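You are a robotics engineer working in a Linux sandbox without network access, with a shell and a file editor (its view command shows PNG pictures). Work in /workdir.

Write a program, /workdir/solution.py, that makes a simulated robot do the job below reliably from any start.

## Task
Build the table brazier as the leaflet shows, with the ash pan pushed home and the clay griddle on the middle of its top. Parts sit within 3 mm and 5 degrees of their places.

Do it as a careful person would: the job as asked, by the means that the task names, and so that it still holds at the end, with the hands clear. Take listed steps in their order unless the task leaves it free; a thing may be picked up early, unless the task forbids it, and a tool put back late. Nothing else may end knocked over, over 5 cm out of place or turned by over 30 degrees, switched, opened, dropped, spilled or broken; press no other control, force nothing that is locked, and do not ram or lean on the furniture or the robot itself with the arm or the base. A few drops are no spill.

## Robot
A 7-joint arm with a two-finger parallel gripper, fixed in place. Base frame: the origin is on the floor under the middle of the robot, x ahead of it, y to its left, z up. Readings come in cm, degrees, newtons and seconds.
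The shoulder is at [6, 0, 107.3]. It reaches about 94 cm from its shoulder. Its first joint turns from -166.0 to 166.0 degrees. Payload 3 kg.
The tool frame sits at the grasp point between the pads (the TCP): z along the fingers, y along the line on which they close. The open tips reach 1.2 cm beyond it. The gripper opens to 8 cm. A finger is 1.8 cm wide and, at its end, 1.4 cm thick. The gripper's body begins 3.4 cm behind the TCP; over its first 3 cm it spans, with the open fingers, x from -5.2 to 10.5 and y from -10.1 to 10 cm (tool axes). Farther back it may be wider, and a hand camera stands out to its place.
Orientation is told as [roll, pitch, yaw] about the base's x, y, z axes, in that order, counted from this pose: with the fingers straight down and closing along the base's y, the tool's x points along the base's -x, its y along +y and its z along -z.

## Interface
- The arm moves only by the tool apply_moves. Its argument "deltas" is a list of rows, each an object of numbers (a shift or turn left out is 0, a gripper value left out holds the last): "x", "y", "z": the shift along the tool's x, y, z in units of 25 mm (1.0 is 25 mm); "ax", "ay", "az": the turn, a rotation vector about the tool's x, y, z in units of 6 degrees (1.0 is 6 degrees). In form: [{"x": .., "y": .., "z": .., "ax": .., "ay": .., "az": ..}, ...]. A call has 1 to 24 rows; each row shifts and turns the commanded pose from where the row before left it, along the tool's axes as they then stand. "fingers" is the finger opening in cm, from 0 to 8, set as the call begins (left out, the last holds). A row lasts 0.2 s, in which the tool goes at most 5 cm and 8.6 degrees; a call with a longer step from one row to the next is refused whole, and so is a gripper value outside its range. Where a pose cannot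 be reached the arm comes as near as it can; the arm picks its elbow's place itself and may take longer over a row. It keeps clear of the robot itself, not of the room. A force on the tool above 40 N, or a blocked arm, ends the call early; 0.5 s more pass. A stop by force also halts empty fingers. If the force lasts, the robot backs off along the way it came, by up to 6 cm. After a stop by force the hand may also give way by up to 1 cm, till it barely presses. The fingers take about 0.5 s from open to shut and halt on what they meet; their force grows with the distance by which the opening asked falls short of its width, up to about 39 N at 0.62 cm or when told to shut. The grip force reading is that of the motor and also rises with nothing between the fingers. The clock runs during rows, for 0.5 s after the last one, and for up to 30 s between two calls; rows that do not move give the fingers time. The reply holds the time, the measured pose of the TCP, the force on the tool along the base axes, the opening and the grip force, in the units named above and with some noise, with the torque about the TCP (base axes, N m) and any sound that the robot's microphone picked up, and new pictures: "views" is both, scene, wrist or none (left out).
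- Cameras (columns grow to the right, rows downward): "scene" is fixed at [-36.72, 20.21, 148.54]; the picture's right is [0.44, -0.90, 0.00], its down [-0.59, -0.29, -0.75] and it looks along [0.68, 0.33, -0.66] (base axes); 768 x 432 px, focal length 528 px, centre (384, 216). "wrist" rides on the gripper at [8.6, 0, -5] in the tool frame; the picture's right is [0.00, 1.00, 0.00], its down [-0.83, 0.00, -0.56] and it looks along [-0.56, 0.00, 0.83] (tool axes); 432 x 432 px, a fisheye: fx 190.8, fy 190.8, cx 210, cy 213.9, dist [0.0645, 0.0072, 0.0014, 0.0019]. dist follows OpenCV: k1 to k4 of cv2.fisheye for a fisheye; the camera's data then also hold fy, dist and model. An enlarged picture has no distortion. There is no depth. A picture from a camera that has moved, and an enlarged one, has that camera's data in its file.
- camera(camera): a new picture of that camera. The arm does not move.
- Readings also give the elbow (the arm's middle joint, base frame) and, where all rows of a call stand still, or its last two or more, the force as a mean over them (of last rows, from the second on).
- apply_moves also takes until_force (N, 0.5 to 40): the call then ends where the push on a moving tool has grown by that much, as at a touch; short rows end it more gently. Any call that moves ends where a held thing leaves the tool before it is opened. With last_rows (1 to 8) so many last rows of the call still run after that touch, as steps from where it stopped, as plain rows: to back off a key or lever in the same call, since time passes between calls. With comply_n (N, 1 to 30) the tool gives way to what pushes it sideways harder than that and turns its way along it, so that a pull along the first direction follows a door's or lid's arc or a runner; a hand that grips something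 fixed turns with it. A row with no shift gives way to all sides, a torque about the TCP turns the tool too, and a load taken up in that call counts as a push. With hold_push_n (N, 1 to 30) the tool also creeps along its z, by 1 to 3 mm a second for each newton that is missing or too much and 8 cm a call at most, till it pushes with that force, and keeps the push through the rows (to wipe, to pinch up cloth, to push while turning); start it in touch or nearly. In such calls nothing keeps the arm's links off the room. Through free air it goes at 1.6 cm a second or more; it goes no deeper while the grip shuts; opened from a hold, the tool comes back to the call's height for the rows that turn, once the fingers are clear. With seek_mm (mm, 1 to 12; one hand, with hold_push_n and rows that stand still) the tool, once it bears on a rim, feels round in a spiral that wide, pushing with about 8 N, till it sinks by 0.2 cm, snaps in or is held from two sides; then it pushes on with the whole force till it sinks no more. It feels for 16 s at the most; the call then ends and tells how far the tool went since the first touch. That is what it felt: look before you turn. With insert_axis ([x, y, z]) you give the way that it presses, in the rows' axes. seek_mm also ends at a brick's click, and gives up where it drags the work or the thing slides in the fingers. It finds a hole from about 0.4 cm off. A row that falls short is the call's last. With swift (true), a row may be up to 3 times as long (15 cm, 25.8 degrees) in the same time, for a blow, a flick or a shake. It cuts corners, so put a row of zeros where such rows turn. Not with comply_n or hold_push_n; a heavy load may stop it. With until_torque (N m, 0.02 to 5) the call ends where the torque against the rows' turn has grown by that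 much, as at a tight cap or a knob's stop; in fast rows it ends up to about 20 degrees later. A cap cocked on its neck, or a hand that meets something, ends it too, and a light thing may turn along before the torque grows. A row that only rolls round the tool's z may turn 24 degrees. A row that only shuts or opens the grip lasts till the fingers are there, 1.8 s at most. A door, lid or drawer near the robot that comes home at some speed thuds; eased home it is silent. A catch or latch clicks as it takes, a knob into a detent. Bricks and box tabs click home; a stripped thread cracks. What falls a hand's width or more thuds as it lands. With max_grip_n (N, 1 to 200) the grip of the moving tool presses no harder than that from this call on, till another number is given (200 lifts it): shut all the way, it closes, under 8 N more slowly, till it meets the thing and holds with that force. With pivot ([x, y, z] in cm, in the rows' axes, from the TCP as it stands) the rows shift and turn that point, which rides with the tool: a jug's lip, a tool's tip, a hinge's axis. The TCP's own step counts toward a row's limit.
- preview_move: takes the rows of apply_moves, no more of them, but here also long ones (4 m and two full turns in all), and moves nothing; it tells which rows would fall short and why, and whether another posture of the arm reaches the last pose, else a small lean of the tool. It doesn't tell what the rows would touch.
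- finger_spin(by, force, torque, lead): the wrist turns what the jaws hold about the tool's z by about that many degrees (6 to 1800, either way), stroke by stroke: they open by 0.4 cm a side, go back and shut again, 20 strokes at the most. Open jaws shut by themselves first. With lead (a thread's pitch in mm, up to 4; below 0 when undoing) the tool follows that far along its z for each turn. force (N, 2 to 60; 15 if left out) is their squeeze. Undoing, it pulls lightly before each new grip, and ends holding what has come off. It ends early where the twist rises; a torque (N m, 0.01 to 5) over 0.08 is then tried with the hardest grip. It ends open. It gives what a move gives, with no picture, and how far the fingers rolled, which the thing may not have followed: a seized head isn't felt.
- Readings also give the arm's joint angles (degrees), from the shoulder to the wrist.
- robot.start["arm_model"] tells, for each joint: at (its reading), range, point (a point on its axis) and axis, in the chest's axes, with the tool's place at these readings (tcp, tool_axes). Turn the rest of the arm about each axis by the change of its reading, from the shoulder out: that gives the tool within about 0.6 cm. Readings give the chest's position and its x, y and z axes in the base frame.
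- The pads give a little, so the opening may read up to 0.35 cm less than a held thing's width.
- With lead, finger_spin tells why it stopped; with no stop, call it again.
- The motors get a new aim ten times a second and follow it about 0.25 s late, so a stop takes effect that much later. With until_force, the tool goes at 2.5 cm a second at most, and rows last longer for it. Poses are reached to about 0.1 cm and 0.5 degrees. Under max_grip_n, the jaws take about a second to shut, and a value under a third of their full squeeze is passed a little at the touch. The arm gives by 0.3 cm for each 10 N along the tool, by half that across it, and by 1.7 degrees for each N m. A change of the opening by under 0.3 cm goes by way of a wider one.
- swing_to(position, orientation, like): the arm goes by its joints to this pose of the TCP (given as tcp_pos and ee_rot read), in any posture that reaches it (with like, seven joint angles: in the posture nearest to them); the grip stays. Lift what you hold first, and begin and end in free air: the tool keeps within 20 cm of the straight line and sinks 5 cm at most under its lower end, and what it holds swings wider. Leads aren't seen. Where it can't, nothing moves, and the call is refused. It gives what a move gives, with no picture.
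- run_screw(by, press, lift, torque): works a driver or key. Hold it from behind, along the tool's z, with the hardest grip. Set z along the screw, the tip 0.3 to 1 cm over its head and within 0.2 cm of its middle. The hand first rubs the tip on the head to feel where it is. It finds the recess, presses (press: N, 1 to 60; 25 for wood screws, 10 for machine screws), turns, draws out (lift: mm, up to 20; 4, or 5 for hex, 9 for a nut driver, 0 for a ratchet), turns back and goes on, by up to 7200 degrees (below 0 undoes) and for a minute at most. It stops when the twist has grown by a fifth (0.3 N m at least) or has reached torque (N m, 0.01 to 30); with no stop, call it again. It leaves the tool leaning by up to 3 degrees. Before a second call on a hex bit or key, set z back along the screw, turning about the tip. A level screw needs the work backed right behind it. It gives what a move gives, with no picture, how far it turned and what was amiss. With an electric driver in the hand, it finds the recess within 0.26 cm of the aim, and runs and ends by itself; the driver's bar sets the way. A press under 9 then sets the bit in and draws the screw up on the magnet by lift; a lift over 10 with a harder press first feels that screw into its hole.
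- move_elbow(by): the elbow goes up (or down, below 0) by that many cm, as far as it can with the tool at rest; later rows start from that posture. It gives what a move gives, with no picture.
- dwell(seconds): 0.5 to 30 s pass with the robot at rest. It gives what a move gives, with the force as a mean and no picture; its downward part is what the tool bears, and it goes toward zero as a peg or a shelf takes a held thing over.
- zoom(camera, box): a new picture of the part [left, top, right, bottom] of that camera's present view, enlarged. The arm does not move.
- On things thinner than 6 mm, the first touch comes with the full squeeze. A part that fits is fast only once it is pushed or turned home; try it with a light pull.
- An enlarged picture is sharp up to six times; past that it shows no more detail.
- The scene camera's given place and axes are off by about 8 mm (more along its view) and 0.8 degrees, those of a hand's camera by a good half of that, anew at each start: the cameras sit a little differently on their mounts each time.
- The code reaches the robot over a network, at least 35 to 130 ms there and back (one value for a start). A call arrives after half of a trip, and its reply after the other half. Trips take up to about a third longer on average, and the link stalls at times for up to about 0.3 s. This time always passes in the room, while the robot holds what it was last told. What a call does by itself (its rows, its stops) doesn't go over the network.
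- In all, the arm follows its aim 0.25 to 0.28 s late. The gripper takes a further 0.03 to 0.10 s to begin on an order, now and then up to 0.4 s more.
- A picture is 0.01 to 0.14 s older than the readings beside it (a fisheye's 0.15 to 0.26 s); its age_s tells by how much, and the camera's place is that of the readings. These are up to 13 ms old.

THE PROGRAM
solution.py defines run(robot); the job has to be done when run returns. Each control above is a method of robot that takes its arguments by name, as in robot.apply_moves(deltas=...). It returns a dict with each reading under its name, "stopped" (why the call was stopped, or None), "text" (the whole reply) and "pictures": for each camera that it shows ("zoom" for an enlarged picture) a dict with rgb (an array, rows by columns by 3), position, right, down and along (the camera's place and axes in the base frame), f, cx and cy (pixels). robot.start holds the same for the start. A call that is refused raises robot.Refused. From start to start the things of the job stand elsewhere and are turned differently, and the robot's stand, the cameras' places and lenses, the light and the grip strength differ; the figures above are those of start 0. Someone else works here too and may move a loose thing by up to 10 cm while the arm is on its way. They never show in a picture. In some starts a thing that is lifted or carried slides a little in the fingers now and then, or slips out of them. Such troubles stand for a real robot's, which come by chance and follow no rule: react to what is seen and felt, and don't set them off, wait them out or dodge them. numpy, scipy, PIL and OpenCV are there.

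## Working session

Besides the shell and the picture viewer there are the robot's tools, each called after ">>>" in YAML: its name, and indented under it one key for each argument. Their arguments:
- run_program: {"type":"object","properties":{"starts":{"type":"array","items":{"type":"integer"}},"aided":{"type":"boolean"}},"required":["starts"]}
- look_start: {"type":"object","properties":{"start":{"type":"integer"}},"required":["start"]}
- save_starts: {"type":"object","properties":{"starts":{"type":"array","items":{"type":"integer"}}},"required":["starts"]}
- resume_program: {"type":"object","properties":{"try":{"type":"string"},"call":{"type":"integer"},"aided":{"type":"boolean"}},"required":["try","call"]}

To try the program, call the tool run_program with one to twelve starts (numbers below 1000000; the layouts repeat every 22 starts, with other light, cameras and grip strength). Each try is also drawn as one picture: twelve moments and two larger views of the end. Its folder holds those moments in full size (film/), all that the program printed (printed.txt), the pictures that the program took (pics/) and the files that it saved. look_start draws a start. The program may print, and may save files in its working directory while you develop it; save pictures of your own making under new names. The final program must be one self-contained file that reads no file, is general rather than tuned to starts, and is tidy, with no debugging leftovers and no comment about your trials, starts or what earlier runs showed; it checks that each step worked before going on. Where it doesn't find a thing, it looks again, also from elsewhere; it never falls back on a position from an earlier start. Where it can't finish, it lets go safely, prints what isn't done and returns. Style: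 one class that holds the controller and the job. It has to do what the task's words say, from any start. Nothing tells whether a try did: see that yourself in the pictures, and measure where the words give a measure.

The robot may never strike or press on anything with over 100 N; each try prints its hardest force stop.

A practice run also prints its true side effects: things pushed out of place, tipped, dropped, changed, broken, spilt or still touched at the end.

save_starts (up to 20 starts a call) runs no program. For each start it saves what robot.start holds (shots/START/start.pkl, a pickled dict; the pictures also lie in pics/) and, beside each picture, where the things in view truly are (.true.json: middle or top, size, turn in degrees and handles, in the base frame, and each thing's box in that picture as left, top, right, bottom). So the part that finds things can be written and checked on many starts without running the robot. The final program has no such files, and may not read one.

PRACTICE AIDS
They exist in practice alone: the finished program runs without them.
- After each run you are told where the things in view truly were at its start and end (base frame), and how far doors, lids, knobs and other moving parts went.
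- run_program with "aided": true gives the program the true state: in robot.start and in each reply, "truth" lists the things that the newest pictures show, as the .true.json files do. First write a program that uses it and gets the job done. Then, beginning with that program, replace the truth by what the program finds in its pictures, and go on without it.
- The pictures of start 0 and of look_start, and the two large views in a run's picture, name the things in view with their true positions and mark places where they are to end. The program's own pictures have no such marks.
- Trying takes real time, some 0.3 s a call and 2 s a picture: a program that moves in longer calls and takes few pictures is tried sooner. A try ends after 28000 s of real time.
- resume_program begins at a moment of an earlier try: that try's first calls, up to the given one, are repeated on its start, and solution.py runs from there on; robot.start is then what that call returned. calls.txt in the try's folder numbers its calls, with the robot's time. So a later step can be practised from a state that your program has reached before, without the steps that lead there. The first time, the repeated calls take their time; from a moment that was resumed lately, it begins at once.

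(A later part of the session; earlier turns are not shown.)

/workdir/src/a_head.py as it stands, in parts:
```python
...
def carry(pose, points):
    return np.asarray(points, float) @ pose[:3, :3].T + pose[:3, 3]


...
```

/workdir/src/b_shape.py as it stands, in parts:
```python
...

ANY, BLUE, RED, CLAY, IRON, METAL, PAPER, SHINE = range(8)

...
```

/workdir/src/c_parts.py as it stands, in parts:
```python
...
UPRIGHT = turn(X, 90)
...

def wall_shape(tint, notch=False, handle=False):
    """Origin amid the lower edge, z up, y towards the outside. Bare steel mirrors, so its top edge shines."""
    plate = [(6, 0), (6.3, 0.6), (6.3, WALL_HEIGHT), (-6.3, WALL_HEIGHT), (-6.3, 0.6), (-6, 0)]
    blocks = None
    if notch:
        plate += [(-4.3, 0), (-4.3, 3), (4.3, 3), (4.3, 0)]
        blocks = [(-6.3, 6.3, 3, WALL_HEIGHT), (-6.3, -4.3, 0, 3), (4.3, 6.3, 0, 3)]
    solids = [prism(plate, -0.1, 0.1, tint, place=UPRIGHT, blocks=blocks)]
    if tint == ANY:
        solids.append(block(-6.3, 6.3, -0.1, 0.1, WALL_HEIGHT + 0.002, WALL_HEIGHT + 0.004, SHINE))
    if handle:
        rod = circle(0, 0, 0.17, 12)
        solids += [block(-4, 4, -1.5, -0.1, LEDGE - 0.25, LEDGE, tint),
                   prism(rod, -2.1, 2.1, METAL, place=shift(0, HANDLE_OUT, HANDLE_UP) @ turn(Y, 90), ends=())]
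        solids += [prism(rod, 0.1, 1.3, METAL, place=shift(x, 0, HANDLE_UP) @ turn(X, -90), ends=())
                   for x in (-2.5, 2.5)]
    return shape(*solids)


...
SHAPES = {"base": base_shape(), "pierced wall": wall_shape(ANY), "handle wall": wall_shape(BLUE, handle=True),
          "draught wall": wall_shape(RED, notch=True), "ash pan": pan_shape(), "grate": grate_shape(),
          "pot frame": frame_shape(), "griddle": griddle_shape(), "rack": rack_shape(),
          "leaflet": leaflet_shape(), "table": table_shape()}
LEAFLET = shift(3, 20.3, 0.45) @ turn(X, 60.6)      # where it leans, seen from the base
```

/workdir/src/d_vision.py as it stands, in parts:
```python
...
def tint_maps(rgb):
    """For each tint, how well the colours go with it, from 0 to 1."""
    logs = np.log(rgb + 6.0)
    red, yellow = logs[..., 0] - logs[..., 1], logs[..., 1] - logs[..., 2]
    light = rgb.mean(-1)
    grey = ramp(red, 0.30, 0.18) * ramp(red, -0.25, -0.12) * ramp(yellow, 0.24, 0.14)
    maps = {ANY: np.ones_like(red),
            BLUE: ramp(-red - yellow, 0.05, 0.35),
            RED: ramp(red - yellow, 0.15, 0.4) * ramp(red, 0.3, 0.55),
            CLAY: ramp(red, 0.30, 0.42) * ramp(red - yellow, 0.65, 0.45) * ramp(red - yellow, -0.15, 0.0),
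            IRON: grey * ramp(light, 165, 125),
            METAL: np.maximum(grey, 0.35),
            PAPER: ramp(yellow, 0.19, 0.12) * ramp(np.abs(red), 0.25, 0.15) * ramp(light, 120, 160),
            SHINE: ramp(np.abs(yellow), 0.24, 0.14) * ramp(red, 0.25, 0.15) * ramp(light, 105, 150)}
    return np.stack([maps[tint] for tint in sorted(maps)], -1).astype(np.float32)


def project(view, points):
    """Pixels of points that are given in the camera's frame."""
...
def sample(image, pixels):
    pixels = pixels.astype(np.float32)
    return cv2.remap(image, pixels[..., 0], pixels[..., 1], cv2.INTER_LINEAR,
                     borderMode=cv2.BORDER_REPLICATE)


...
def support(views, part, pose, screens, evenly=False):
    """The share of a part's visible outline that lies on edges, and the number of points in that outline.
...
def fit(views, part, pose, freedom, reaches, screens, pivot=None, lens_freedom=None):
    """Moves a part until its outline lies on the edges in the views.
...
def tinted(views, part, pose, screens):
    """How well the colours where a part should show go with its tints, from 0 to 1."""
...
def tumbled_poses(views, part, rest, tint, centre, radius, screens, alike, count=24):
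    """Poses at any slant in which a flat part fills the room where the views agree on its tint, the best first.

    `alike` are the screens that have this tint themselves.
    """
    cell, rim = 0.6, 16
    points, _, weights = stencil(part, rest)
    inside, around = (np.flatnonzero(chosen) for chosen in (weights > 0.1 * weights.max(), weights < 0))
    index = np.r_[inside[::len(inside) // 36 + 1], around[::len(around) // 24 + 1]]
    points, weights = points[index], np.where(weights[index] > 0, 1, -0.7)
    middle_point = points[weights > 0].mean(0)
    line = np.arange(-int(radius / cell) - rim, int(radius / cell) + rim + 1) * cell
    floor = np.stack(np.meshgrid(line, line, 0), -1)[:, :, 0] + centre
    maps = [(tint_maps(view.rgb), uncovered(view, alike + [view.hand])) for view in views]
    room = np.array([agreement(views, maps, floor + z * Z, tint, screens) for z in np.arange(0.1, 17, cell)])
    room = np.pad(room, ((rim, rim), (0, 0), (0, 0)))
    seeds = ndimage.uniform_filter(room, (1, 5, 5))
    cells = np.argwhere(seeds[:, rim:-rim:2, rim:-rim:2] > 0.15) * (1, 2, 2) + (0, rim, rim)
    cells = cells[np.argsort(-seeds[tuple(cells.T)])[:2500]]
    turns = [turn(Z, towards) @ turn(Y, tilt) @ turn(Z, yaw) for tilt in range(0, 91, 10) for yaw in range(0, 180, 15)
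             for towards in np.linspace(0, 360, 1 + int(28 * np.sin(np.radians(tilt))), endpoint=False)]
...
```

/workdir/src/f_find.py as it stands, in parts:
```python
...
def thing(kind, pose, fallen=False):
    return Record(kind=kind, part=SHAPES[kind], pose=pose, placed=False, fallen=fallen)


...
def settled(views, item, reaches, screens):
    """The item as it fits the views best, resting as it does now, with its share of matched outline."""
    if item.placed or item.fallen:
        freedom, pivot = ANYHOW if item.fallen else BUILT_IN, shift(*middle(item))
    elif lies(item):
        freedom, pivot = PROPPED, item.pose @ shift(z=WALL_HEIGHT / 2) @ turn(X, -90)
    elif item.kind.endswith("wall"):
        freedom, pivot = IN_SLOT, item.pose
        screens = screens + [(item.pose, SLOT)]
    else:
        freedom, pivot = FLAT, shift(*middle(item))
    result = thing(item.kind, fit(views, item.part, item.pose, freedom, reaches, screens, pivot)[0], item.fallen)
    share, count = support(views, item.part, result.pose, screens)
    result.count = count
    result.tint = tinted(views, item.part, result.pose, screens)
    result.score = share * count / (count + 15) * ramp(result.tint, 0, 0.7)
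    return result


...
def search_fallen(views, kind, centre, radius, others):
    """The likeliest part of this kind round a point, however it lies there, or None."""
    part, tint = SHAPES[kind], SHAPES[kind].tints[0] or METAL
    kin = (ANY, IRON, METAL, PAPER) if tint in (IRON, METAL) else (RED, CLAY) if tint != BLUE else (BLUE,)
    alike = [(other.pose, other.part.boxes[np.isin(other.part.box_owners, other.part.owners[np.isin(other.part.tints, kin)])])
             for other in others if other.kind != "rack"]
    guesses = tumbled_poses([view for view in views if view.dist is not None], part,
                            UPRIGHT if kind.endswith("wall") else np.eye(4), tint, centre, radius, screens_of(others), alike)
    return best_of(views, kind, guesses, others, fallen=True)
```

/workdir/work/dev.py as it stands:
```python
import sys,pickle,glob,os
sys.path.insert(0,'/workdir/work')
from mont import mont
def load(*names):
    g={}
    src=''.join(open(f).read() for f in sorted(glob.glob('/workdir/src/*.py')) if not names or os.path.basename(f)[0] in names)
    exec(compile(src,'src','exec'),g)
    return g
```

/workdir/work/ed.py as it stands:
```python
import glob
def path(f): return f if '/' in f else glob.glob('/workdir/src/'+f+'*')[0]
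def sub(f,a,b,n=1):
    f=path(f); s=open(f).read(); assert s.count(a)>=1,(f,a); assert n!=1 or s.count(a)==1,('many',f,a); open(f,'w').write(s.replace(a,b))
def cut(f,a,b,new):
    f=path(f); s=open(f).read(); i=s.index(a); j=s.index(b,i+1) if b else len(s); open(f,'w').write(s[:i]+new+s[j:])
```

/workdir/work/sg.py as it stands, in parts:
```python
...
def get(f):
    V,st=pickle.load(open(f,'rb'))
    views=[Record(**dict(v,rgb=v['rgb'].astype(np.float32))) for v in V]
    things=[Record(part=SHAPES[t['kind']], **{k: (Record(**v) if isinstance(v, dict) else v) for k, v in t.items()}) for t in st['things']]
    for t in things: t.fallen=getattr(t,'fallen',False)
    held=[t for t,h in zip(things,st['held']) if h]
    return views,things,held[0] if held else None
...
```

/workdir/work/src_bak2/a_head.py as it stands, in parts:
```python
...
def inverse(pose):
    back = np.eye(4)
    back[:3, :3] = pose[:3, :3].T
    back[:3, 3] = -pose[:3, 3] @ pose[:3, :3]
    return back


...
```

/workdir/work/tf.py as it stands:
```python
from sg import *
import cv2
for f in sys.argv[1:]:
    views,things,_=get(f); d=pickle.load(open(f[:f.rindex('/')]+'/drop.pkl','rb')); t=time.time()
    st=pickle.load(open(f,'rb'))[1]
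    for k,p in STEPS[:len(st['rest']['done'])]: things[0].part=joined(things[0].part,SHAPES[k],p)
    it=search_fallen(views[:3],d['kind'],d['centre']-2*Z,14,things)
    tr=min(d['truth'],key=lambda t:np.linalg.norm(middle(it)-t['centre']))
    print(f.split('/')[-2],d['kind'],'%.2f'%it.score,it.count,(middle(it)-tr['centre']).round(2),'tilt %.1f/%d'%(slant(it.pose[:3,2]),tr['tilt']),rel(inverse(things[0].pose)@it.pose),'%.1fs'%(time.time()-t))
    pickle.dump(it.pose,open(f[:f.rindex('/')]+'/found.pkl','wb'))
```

```bash
cd /workdir/work; python3 - <<'E'
from ed import *
sub('d','''    cell, rim = 0.6, 16
''','''    cell = 0.6
''')
sub('d','''    middle_point = points[weights > 0].mean(0)
''','''    middle_point = points[weights > 0].mean(0)
    rim = int(np.linalg.norm(points - middle_point, axis=1).max() / cell) + 2
''')
E
python3 tf.py ../runs/032_start1/d*_drop.pkl ../runs/033*/d*_drop.pkl
```

```text
032_start1 pierced wall 0.35 282 [ 0.55  2.12 -0.81] tilt 169.4/48 (17.94 -6.56 8.68 | -170.3 -4.2 179.0) 3.9s
033_start10 pierced wall 0.49 535 [-3.02 -4.39  0.95] tilt 110.8/90 (18.37 -18.10 4.94 | -110.8 0.6 11.6) 4.3s
033_start11 pierced wall 0.48 318 [ 6.63 11.31 12.6 ] tilt 136.8/24 (28.47 1.65 21.95 | 136.8 -0.1 -90.1) 4.0s
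033_start12 pierced wall 0.45 499 [10.76 13.53 -3.27] tilt 111.7/48 (25.47 4.48 3.48 | -111.7 1.2 -114.1) 4.0s
033_start13 handle wall 0.81 515 [ 0.    0.03 -0.03] tilt 0.8/2 (20.19 -8.20 0.83 | 0.8 -0.2 -3.0) 3.3s
033_start15 handle wall 0.93 547 [-0.14 -0.04 -0.02] tilt 95.9/96 (26.41 9.12 1.87 | 95.9 0.1 14.7) 3.3s
033_start3 pierced wall 0.09 540 [15.73 -6.45 -4.98] tilt 124.6/24 (35.41 -13.17 3.67 | 124.6 1.6 -14.9) 4.0s
033_start4 pierced wall 0.30 555 [-1.23  1.4   4.27] tilt 168.3/109 (13.26 3.63 10.26 | -179.9 -11.7 -4.4) 4.1s
033_start5 pierced wall 0.12 410 [-3.36 -5.6  -2.95] tilt 151.0/3 (21.12 -15.30 6.31 | -151.7 6.6 -174.2) 4.0s
033_start7 handle wall 0.96 555 [-0.04 -0.05  0.04] tilt 89.7/90 (19.29 -3.31 2.29 | 89.7 0.2 -2.7) 3.7s
033_start9 draught wall 0.94 489 [-0.01  0.03  0.01] tilt 89.5/90 (17.52 -3.40 2.31 | 89.5 -0.0 3.5) 3.1s
```

```bash
cd /workdir/work; cat > p5.py <<'E'
from ed import *
sub('b','PAPER, SHINE = range(8)','PAPER, SHINE, GREY = range(9)')
sub('d','''            METAL: np.maximum(grey, 0.35),''','''            GREY: grey,
            METAL: np.maximum(grey, 0.35),''')
sub('c','def wall_shape(tint, notch=False, handle=False):','def wall_shape(tint, notch=False, handle=False, holes=()):')
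sub('c','place=UPRIGHT, blocks=blocks)]','place=UPRIGHT, holes=holes, blocks=blocks)]')
sub('c','''LEAFLET = shift''','''FALLEN = {**SHAPES, "pierced wall": wall_shape(METAL, holes=[])}
LEAFLET = shift''')
sub('f','part=SHAPES[kind], pose=pose, placed=False','part=(FALLEN if fallen else SHAPES)[kind], pose=pose, placed=False')
cut('f','''    result = thing(item.kind, fit(''','''    result.score''','''    result = thing(item.kind, item.pose, item.fallen)
    result.pose, _ = fit(views, result.part, item.pose, freedom, reaches, screens, pivot)
    share, count = support(views, result.part, result.pose, screens)
    result.count = count
    result.tint = tinted(views, result.part, result.pose, screens)
''')
cut('f','''    part, tint = SHAPES[kind], SHAPES''','''    alike =''','''    part = FALLEN[kind]
    tint = GREY if part.tints[0] == METAL else part.tints[0]
    kin = {BLUE: (BLUE,), RED: (RED, CLAY), CLAY: (RED, CLAY)}.get(tint, (ANY, IRON, METAL, PAPER))
''')
E
python3 p5.py; python3 tf.py ../runs/032_start1/d*_drop.pkl ../runs/033_start{3,4,5,10,11,12}/d*_drop.pkl; cat > fg.py <<'E'
from sg import *
import cv2
ims=[]
for r in ('033_start10','033_start4'):
    views,things,item=get(glob.glob('/workdir/runs/%s/d*_drop.pkl'%r)[0]); v=views[0]; pose=pickle.load(open('/workdir/runs/%s/found.pkl'%r,'rb'))
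    s=50
    xs,zs=np.meshgrid(np.arange(-7,7,1/s),np.arange(10,-1,-1/s))
    im=sample(v.rgb,project(v,carry(inverse(v.camera)@pose,np.stack([xs,0*xs,zs],-1))))[...,::-1].clip(0,255).astype(np.uint8).copy()
    for x in range(-6,7,1): cv2.line(im,((x+7)*s,0),((x+7)*s,999),(0,160,0),1)
    for z in range(0,10): cv2.line(im,(0,(10-z)*s),(999,(10-z)*s),(255,0,0),1); cv2.putText(im,str(z),(4,(10-z)*s),0,.5,(255,0,0))
    ims.append(im)
cv2.imwrite('m1.png',np.hstack(ims))
E
python3 fg.py
```

```text
032_start1 pierced wall 0.81 340 [ 0.1  -0.04  0.07] tilt 131.8/48 (17.01 -12.83 8.14 | 131.8 -0.2 177.4) 3.2s
033_start3 pierced wall 0.80 273 [-0.14  0.21 -0.18] tilt 23.9/24 (18.56 -8.26 1.81 | -23.9 -1.1 176.5) 3.2s
033_start4 pierced wall 0.93 426 [-0.04  0.12 -0.04] tilt 109.5/109 (15.35 -1.95 3.04 | 109.5 0.0 179.9) 3.5s
033_start5 pierced wall 0.25 352 [ 11.7  -11.93   5.84] tilt 50.7/3 (33.46 -10.88 8.31 | -14.6 -49.1 -166.7) 3.8s
033_start10 pierced wall 0.94 317 [-0.18 -0.04 -0.09] tilt 90.2/90 (15.54 -4.49 2.32 | 90.2 0.0 11.6) 3.7s
033_start11 pierced wall 0.33 234 [13.22 11.71  8.  ] tilt 35.5/24 (29.37 2.02 10.40 | -34.0 -10.8 -105.0) 3.8s
033_start12 pierced wall 0.82 331 [-0.08 -0.05  0.02] tilt 131.5/48 (18.64 -14.16 8.09 | 131.5 0.7 -176.6) 3.8s
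```

View /workdir/work/m1.png

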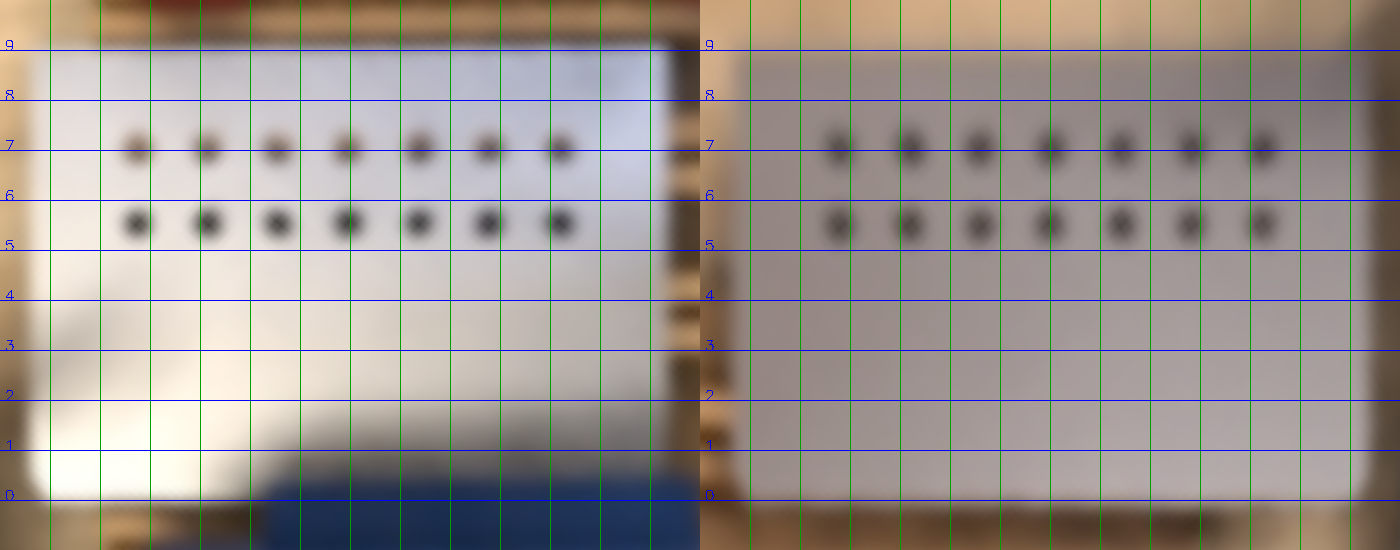

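```bash
cd /workdir; wc -l src/*; cat src/a_head* src/b_shape* src/c_parts*
```

```text
   75 src/a_head.py
   69 src/b_shape.py
  104 src/c_parts.py
  312 src/d_vision.py
  113 src/e_arm.py
  169 src/f_find.py
  137 src/g_plan.py
  138 src/h_move.py
  202 src/i_look.py
   75 src/j_plan.py
  138 src/k_handle.py
   87 src/l_job.py
 1619 total
"""Builds the table brazier.

Every part is found by fitting its shape to the hand camera's pictures, once on the
table and once more in the fingers, and is then brought home under force control.
Lengths are in cm, angles in degrees, poses are 4 x 4 matrices in the robot's frame.
"""
from itertools import product
from types import SimpleNamespace as Record

import cv2
import numpy as np
from numpy.linalg import inv as inverse
from scipy import ndimage
from scipy.spatial.transform import Rotation

X, Y, Z = np.eye(3)


# ---------------------------------------------------------------- poses

def shift(x=0.0, y=0.0, z=0.0):
    pose = np.eye(4)
    pose[:3, 3] = x, y, z
    return pose


def turn(axis, degrees):
    pose = np.eye(4)
    pose[:3, :3] = cv2.Rodrigues(np.radians(degrees) * np.asarray(axis, float))[0]
    return pose


def nudge(step):
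    """The pose of a shift (cm) and a rotation vector (radians)."""
    pose = shift(*step[:3])
    pose[:3, :3] = cv2.Rodrigues(np.array(step[3:], float))[0]
    return pose


def carry(pose, points):
    return np.asarray(points, float) @ pose[:3, :3].T + pose[:3, 3]


def rotation_vector(matrix):
    return Rotation.from_matrix(matrix[:3, :3]).as_rotvec()


def gap(a, b):
    """Distance and angle between two poses."""
    between = inverse(a) @ b
    return np.linalg.norm(between[:3, 3]), np.degrees(np.linalg.norm(rotation_vector(between)))


def aside(a, b):
    """How far the one pose is from lying straight above the other; a turn counts at 6 cm from its axis."""
    return np.linalg.norm(a[:2, 3] - b[:2, 3]) + gap(a, b)[1] / 10


def heading(vector):
    return np.degrees(np.arctan2(vector[1], vector[0]))


def slant(vector):
    """Angle between a unit vector and straight up."""
    return np.degrees(np.arccos(np.clip(vector[2], -1, 1)))


def wrap(degrees):
    return (degrees + 180) % 360 - 180


def unit(vector):
    return vector / np.maximum(np.linalg.norm(vector, axis=-1, keepdims=True), 1e-9)


# ---------------------------------------------------------------- shapes

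ANY, BLUE, RED, CLAY, IRON, METAL, PAPER, SHINE, GREY = range(9)


def rectangle(x0, x1, y0, y1):
    return [(x0, y0), (x1, y0), (x1, y1), (x0, y1)]


def circle(x, y, radius, sides=16):
    angles = np.arange(sides) * 2 * np.pi / sides
    return np.c_[x + radius * np.cos(angles), y + radius * np.sin(angles)]


def prism(outline, low, high, tint, place=np.eye(4), holes=(), ends=(0, 1), blocks=None):
    """An outline (anticlockwise) drawn out along z: its edges, and boxes that fill it.

    An edge is its two ends and the normals of its two faces. `ends` tells which of the
    lower and upper rims stand free.
    """
    edges = []
    for ring in [np.array(outline, float)] + [np.array(hole, float)[::-1] for hole in holes]:
        along = unit(np.roll(ring, -1, 0) - ring)
        outward = np.c_[along[:, 1], -along[:, 0], np.zeros(len(ring))]
        for i, corner in enumerate(ring):
            following = ring[(i + 1) % len(ring)]
            for end in ends:
                height = high if end else low
                edges.append([(*corner, height), (*following, height), outward[i], Z if end else -Z])
            if np.cross(outward[i - 1], outward[i])[2] > 0 and high - low > 0.5:
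                edges.append([(*corner, low), (*corner, high), outward[i - 1], outward[i]])
    edges = np.array(edges, float) @ place[:3, :3].T
    edges[:, :2] += place[:3, 3]
    if blocks is None:
        (x0, y0), (x1, y1) = np.min(outline, 0), np.max(outline, 0)
        blocks = [(x0, x1, y0, y1)]
    corners = [carry(place, [(x0, y0, low), (x1, y1, high)]) for x0, x1, y0, y1 in blocks]
    return Record(edges=edges, tint=tint, boxes=[(c.min(0), c.max(0)) for c in corners])


def block(x0, x1, y0, y1, z0, z1, tint, **options):
    return prism(rectangle(x0, x1, y0, y1), z0, z1, tint, **options)


def shape(*solids, spacing=0.3):
    """A part: points along its edges, to fit to pictures, and boxes, to hide things and to avoid."""
    rows, tints, owners = [], [], []
    for number, solid in enumerate(solids):
        for start, end, first, second in solid.edges:
            count = max(1, int(round(np.linalg.norm(end - start) / spacing)))
            for fraction in (np.arange(count) + 0.5) / count:
                rows.append([start + fraction * (end - start), unit(end - start), first, second])
            tints += [solid.tint] * count
            owners += [number] * count
    rows = np.array(rows)
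    return Record(points=rows[:, 0], tangents=rows[:, 1], first=rows[:, 2], second=rows[:, 3],
                  tints=np.array(tints), owners=np.array(owners),
                  boxes=np.array([box for solid in solids for box in solid.boxes]),
                  box_owners=np.array([n for n, solid in enumerate(solids) for _ in solid.boxes]))


def joined(part, other, place):
    """The shape of a part with another one set square on it."""
    moved = Record(points=carry(place, other.points), boxes=np.sort(carry(place, other.boxes), 1), tints=other.tints,
                   owners=other.owners + part.owners.max() + 1, box_owners=other.box_owners + part.owners.max() + 1,
                   **{name: getattr(other, name) @ place[:3, :3].T for name in ("tangents", "first", "second")})
    return Record(**{name: np.concatenate([values, getattr(moved, name)]) for name, values in vars(part).items()})


# ---------------------------------------------------------------- the kit

FLOOR, POST_TOP, PIN_TOP = 1.8, 10.9, 11.9     # heights on the base, from the table
GROOVE = 6.6                                   # from the base's middle to a wall's plane
WALL_HEIGHT, LEDGE = 9.0, 3.8                  # from a wall's lower edge
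HANDLE_OUT, HANDLE_UP = 1.7, 6.8
RACK_FLOOR, RACK_SLOTS = 0.8, (-6.0, -2.75, 0.45, 5.05)
FRAME_HEIGHT = 2.1
UPRIGHT = turn(X, 90)
QUARTERS = [turn(Z, angle) for angle in (0, 90, 180, 270)]


def fourfold(corner):
    return [tuple(carry(quarter, (*point, 0))[:2]) for quarter in QUARTERS for point in corner]


def rounded_square(half, radius):
    return fourfold(circle(half - radius, half - radius, radius, 8)[:3])


def base_shape():
    """Origin on the table amid the posts; the apron points along -y."""
    plate = rounded_square(7.8, 0.8)
    plate[9:9] = [(-5, -7.8), (-5, -10.5), (5, -10.5), (5, -7.8)]
    solids = [prism(plate, 1.2, FLOOR - 0.02, IRON, blocks=[(-7.8, 7.8, -7.8, 7.8), (-5, 5, -10.5, -7.8)])]
    for quarter in QUARTERS:
        solids += [block(5.8, 7.39, 5.8, 7.39, FLOOR, POST_TOP - 0.01, IRON, place=quarter, ends=(1,)),
                   prism(circle(6.95, 6.95, 0.3, 12), POST_TOP, PIN_TOP - 0.12, ANY, place=quarter, ends=(1,))]
    return shape(*solids)


def wall_shape(tint, notch=False, handle=False, holes=()):
    """Origin amid the lower edge, z up, y towards the outside. Bare steel mirrors, so its top edge shines."""
    plate = [(6, 0), (6.3, 0.6), (6.3, WALL_HEIGHT), (-6.3, WALL_HEIGHT), (-6.3, 0.6), (-6, 0)]
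    blocks = None
    if notch:
        plate += [(-4.3, 0), (-4.3, 3), (4.3, 3), (4.3, 0)]
        blocks = [(-6.3, 6.3, 3, WALL_HEIGHT), (-6.3, -4.3, 0, 3), (4.3, 6.3, 0, 3)]
    solids = [prism(plate, -0.1, 0.1, tint, place=UPRIGHT, holes=holes, blocks=blocks)]
    if tint == ANY:
        solids.append(block(-6.3, 6.3, -0.1, 0.1, WALL_HEIGHT + 0.002, WALL_HEIGHT + 0.004, SHINE))
    if handle:
        rod = circle(0, 0, 0.17, 12)
        solids += [block(-4, 4, -1.5, -0.1, LEDGE - 0.25, LEDGE, tint),
                   prism(rod, -2.1, 2.1, METAL, place=shift(0, HANDLE_OUT, HANDLE_UP) @ turn(Y, 90), ends=())]
        solids += [prism(rod, 0.1, 1.3, METAL, place=shift(x, 0, HANDLE_UP) @ turn(X, -90), ends=())
                   for x in (-2.5, 2.5)]
    return shape(*solids)


def pan_shape():
    """Origin under the middle of the front plate's back; the tray lies along +y."""
    return shape(block(-3.98, 3.98, 0, 12.03, 0, 2.32, METAL), block(-4.8, 4.8, -0.22, 0, 0, 3.4, RED),
                 block(-0.65, 0.65, -2.72, -0.22, 0.5, 2.48, CLAY))


def grate_shape():
    """The fin stands along x."""
    slots = [rectangle(x - 0.4, x + 0.4, y, y + 4.2) for x in np.arange(-3, 4) * 1.5 for y in (-5, 0.8)]
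    return shape(prism(fourfold([(6.3, 5.65), (5.65, 5.65), (5.65, 6.3)]), 0, 0.4, IRON, holes=slots),
                 block(-1.3, 1.3, -0.48, 0.48, 0.4, 3, IRON, ends=(1,)), spacing=0.4)


def frame_shape():
    holes = [rounded_square(5.2, 0.3)] + [circle(x, y, 0.4, 12) for x, y in fourfold([(6.95, 6.95)])]
    bands = [(-7.8, 7.8, 5.2, 7.8), (-7.8, 7.8, -7.8, -5.2), (5.2, 7.8, -5.2, 5.2), (-7.8, -5.2, -5.2, 5.2)]
    return shape(prism(rounded_square(7.8, 0.5), 0, 0.3, RED, holes=holes, blocks=bands),
                 *[block(5.32, 7.68, -0.28, 0.28, 0.3, FRAME_HEIGHT - 0.03, RED, place=quarter, ends=(1,))
                   for quarter in QUARTERS])


def griddle_shape():
    """The lugs stand on the x axis."""
    dish = [(-x, x, -y, y) for x, y in ((8.0, 2.1), (7.1, 4.2), (5.8, 5.8), (4.2, 7.1), (2.1, 8.0))]
    rim = prism(circle(0, 0, 8.3, 90), 1.25, 1.28, CLAY, blocks=dish)
    rim.boxes.append(((-5.2, -5.2, 0), (5.2, 5.2, 1.2)))
    return shape(rim, *[block(7.25, 8.1, -1.5, 1.5, 1.3, 2.95, CLAY, place=half, ends=(1,)) for half in QUARTERS[::2]])


def rack_shape():
    ribs = [block(-7.46, 7.46, y + side - 0.28, y + side + 0.28, RACK_FLOOR, 2.2, ANY, ends=(1,))
            for y in RACK_SLOTS for side in (-0.48, 0.48)]
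    return shape(block(-7.5, 7.5, -8, 8, 0, RACK_FLOOR, ANY), *ribs, spacing=0.6)


def leaflet_shape():
    """Origin amid the lower edge; the board lies in the x-y plane and faces +z."""
    return shape(block(-21, 21, 0, 30, -0.3, 0, PAPER), spacing=1.0)


def table_shape():
    """Origin on the front edge, which alone is drawn; y points inwards."""
    front = Record(edges=np.array([[(-45, 0, 0), (45, 0, 0), -Y, Z]], float), tint=ANY, boxes=[((-99, 0, -75), (99, 199, 0))])
    return shape(front, spacing=1.0)


SHAPES = {"base": base_shape(), "pierced wall": wall_shape(ANY), "handle wall": wall_shape(BLUE, handle=True),
          "draught wall": wall_shape(RED, notch=True), "ash pan": pan_shape(), "grate": grate_shape(),
          "pot frame": frame_shape(), "griddle": griddle_shape(), "rack": rack_shape(),
          "leaflet": leaflet_shape(), "table": table_shape()}
FALLEN = {**SHAPES, "pierced wall": wall_shape(METAL, holes=[])}
LEAFLET = shift(3, 20.3, 0.45) @ turn(X, 60.6)      # where it leans, seen from the base
```

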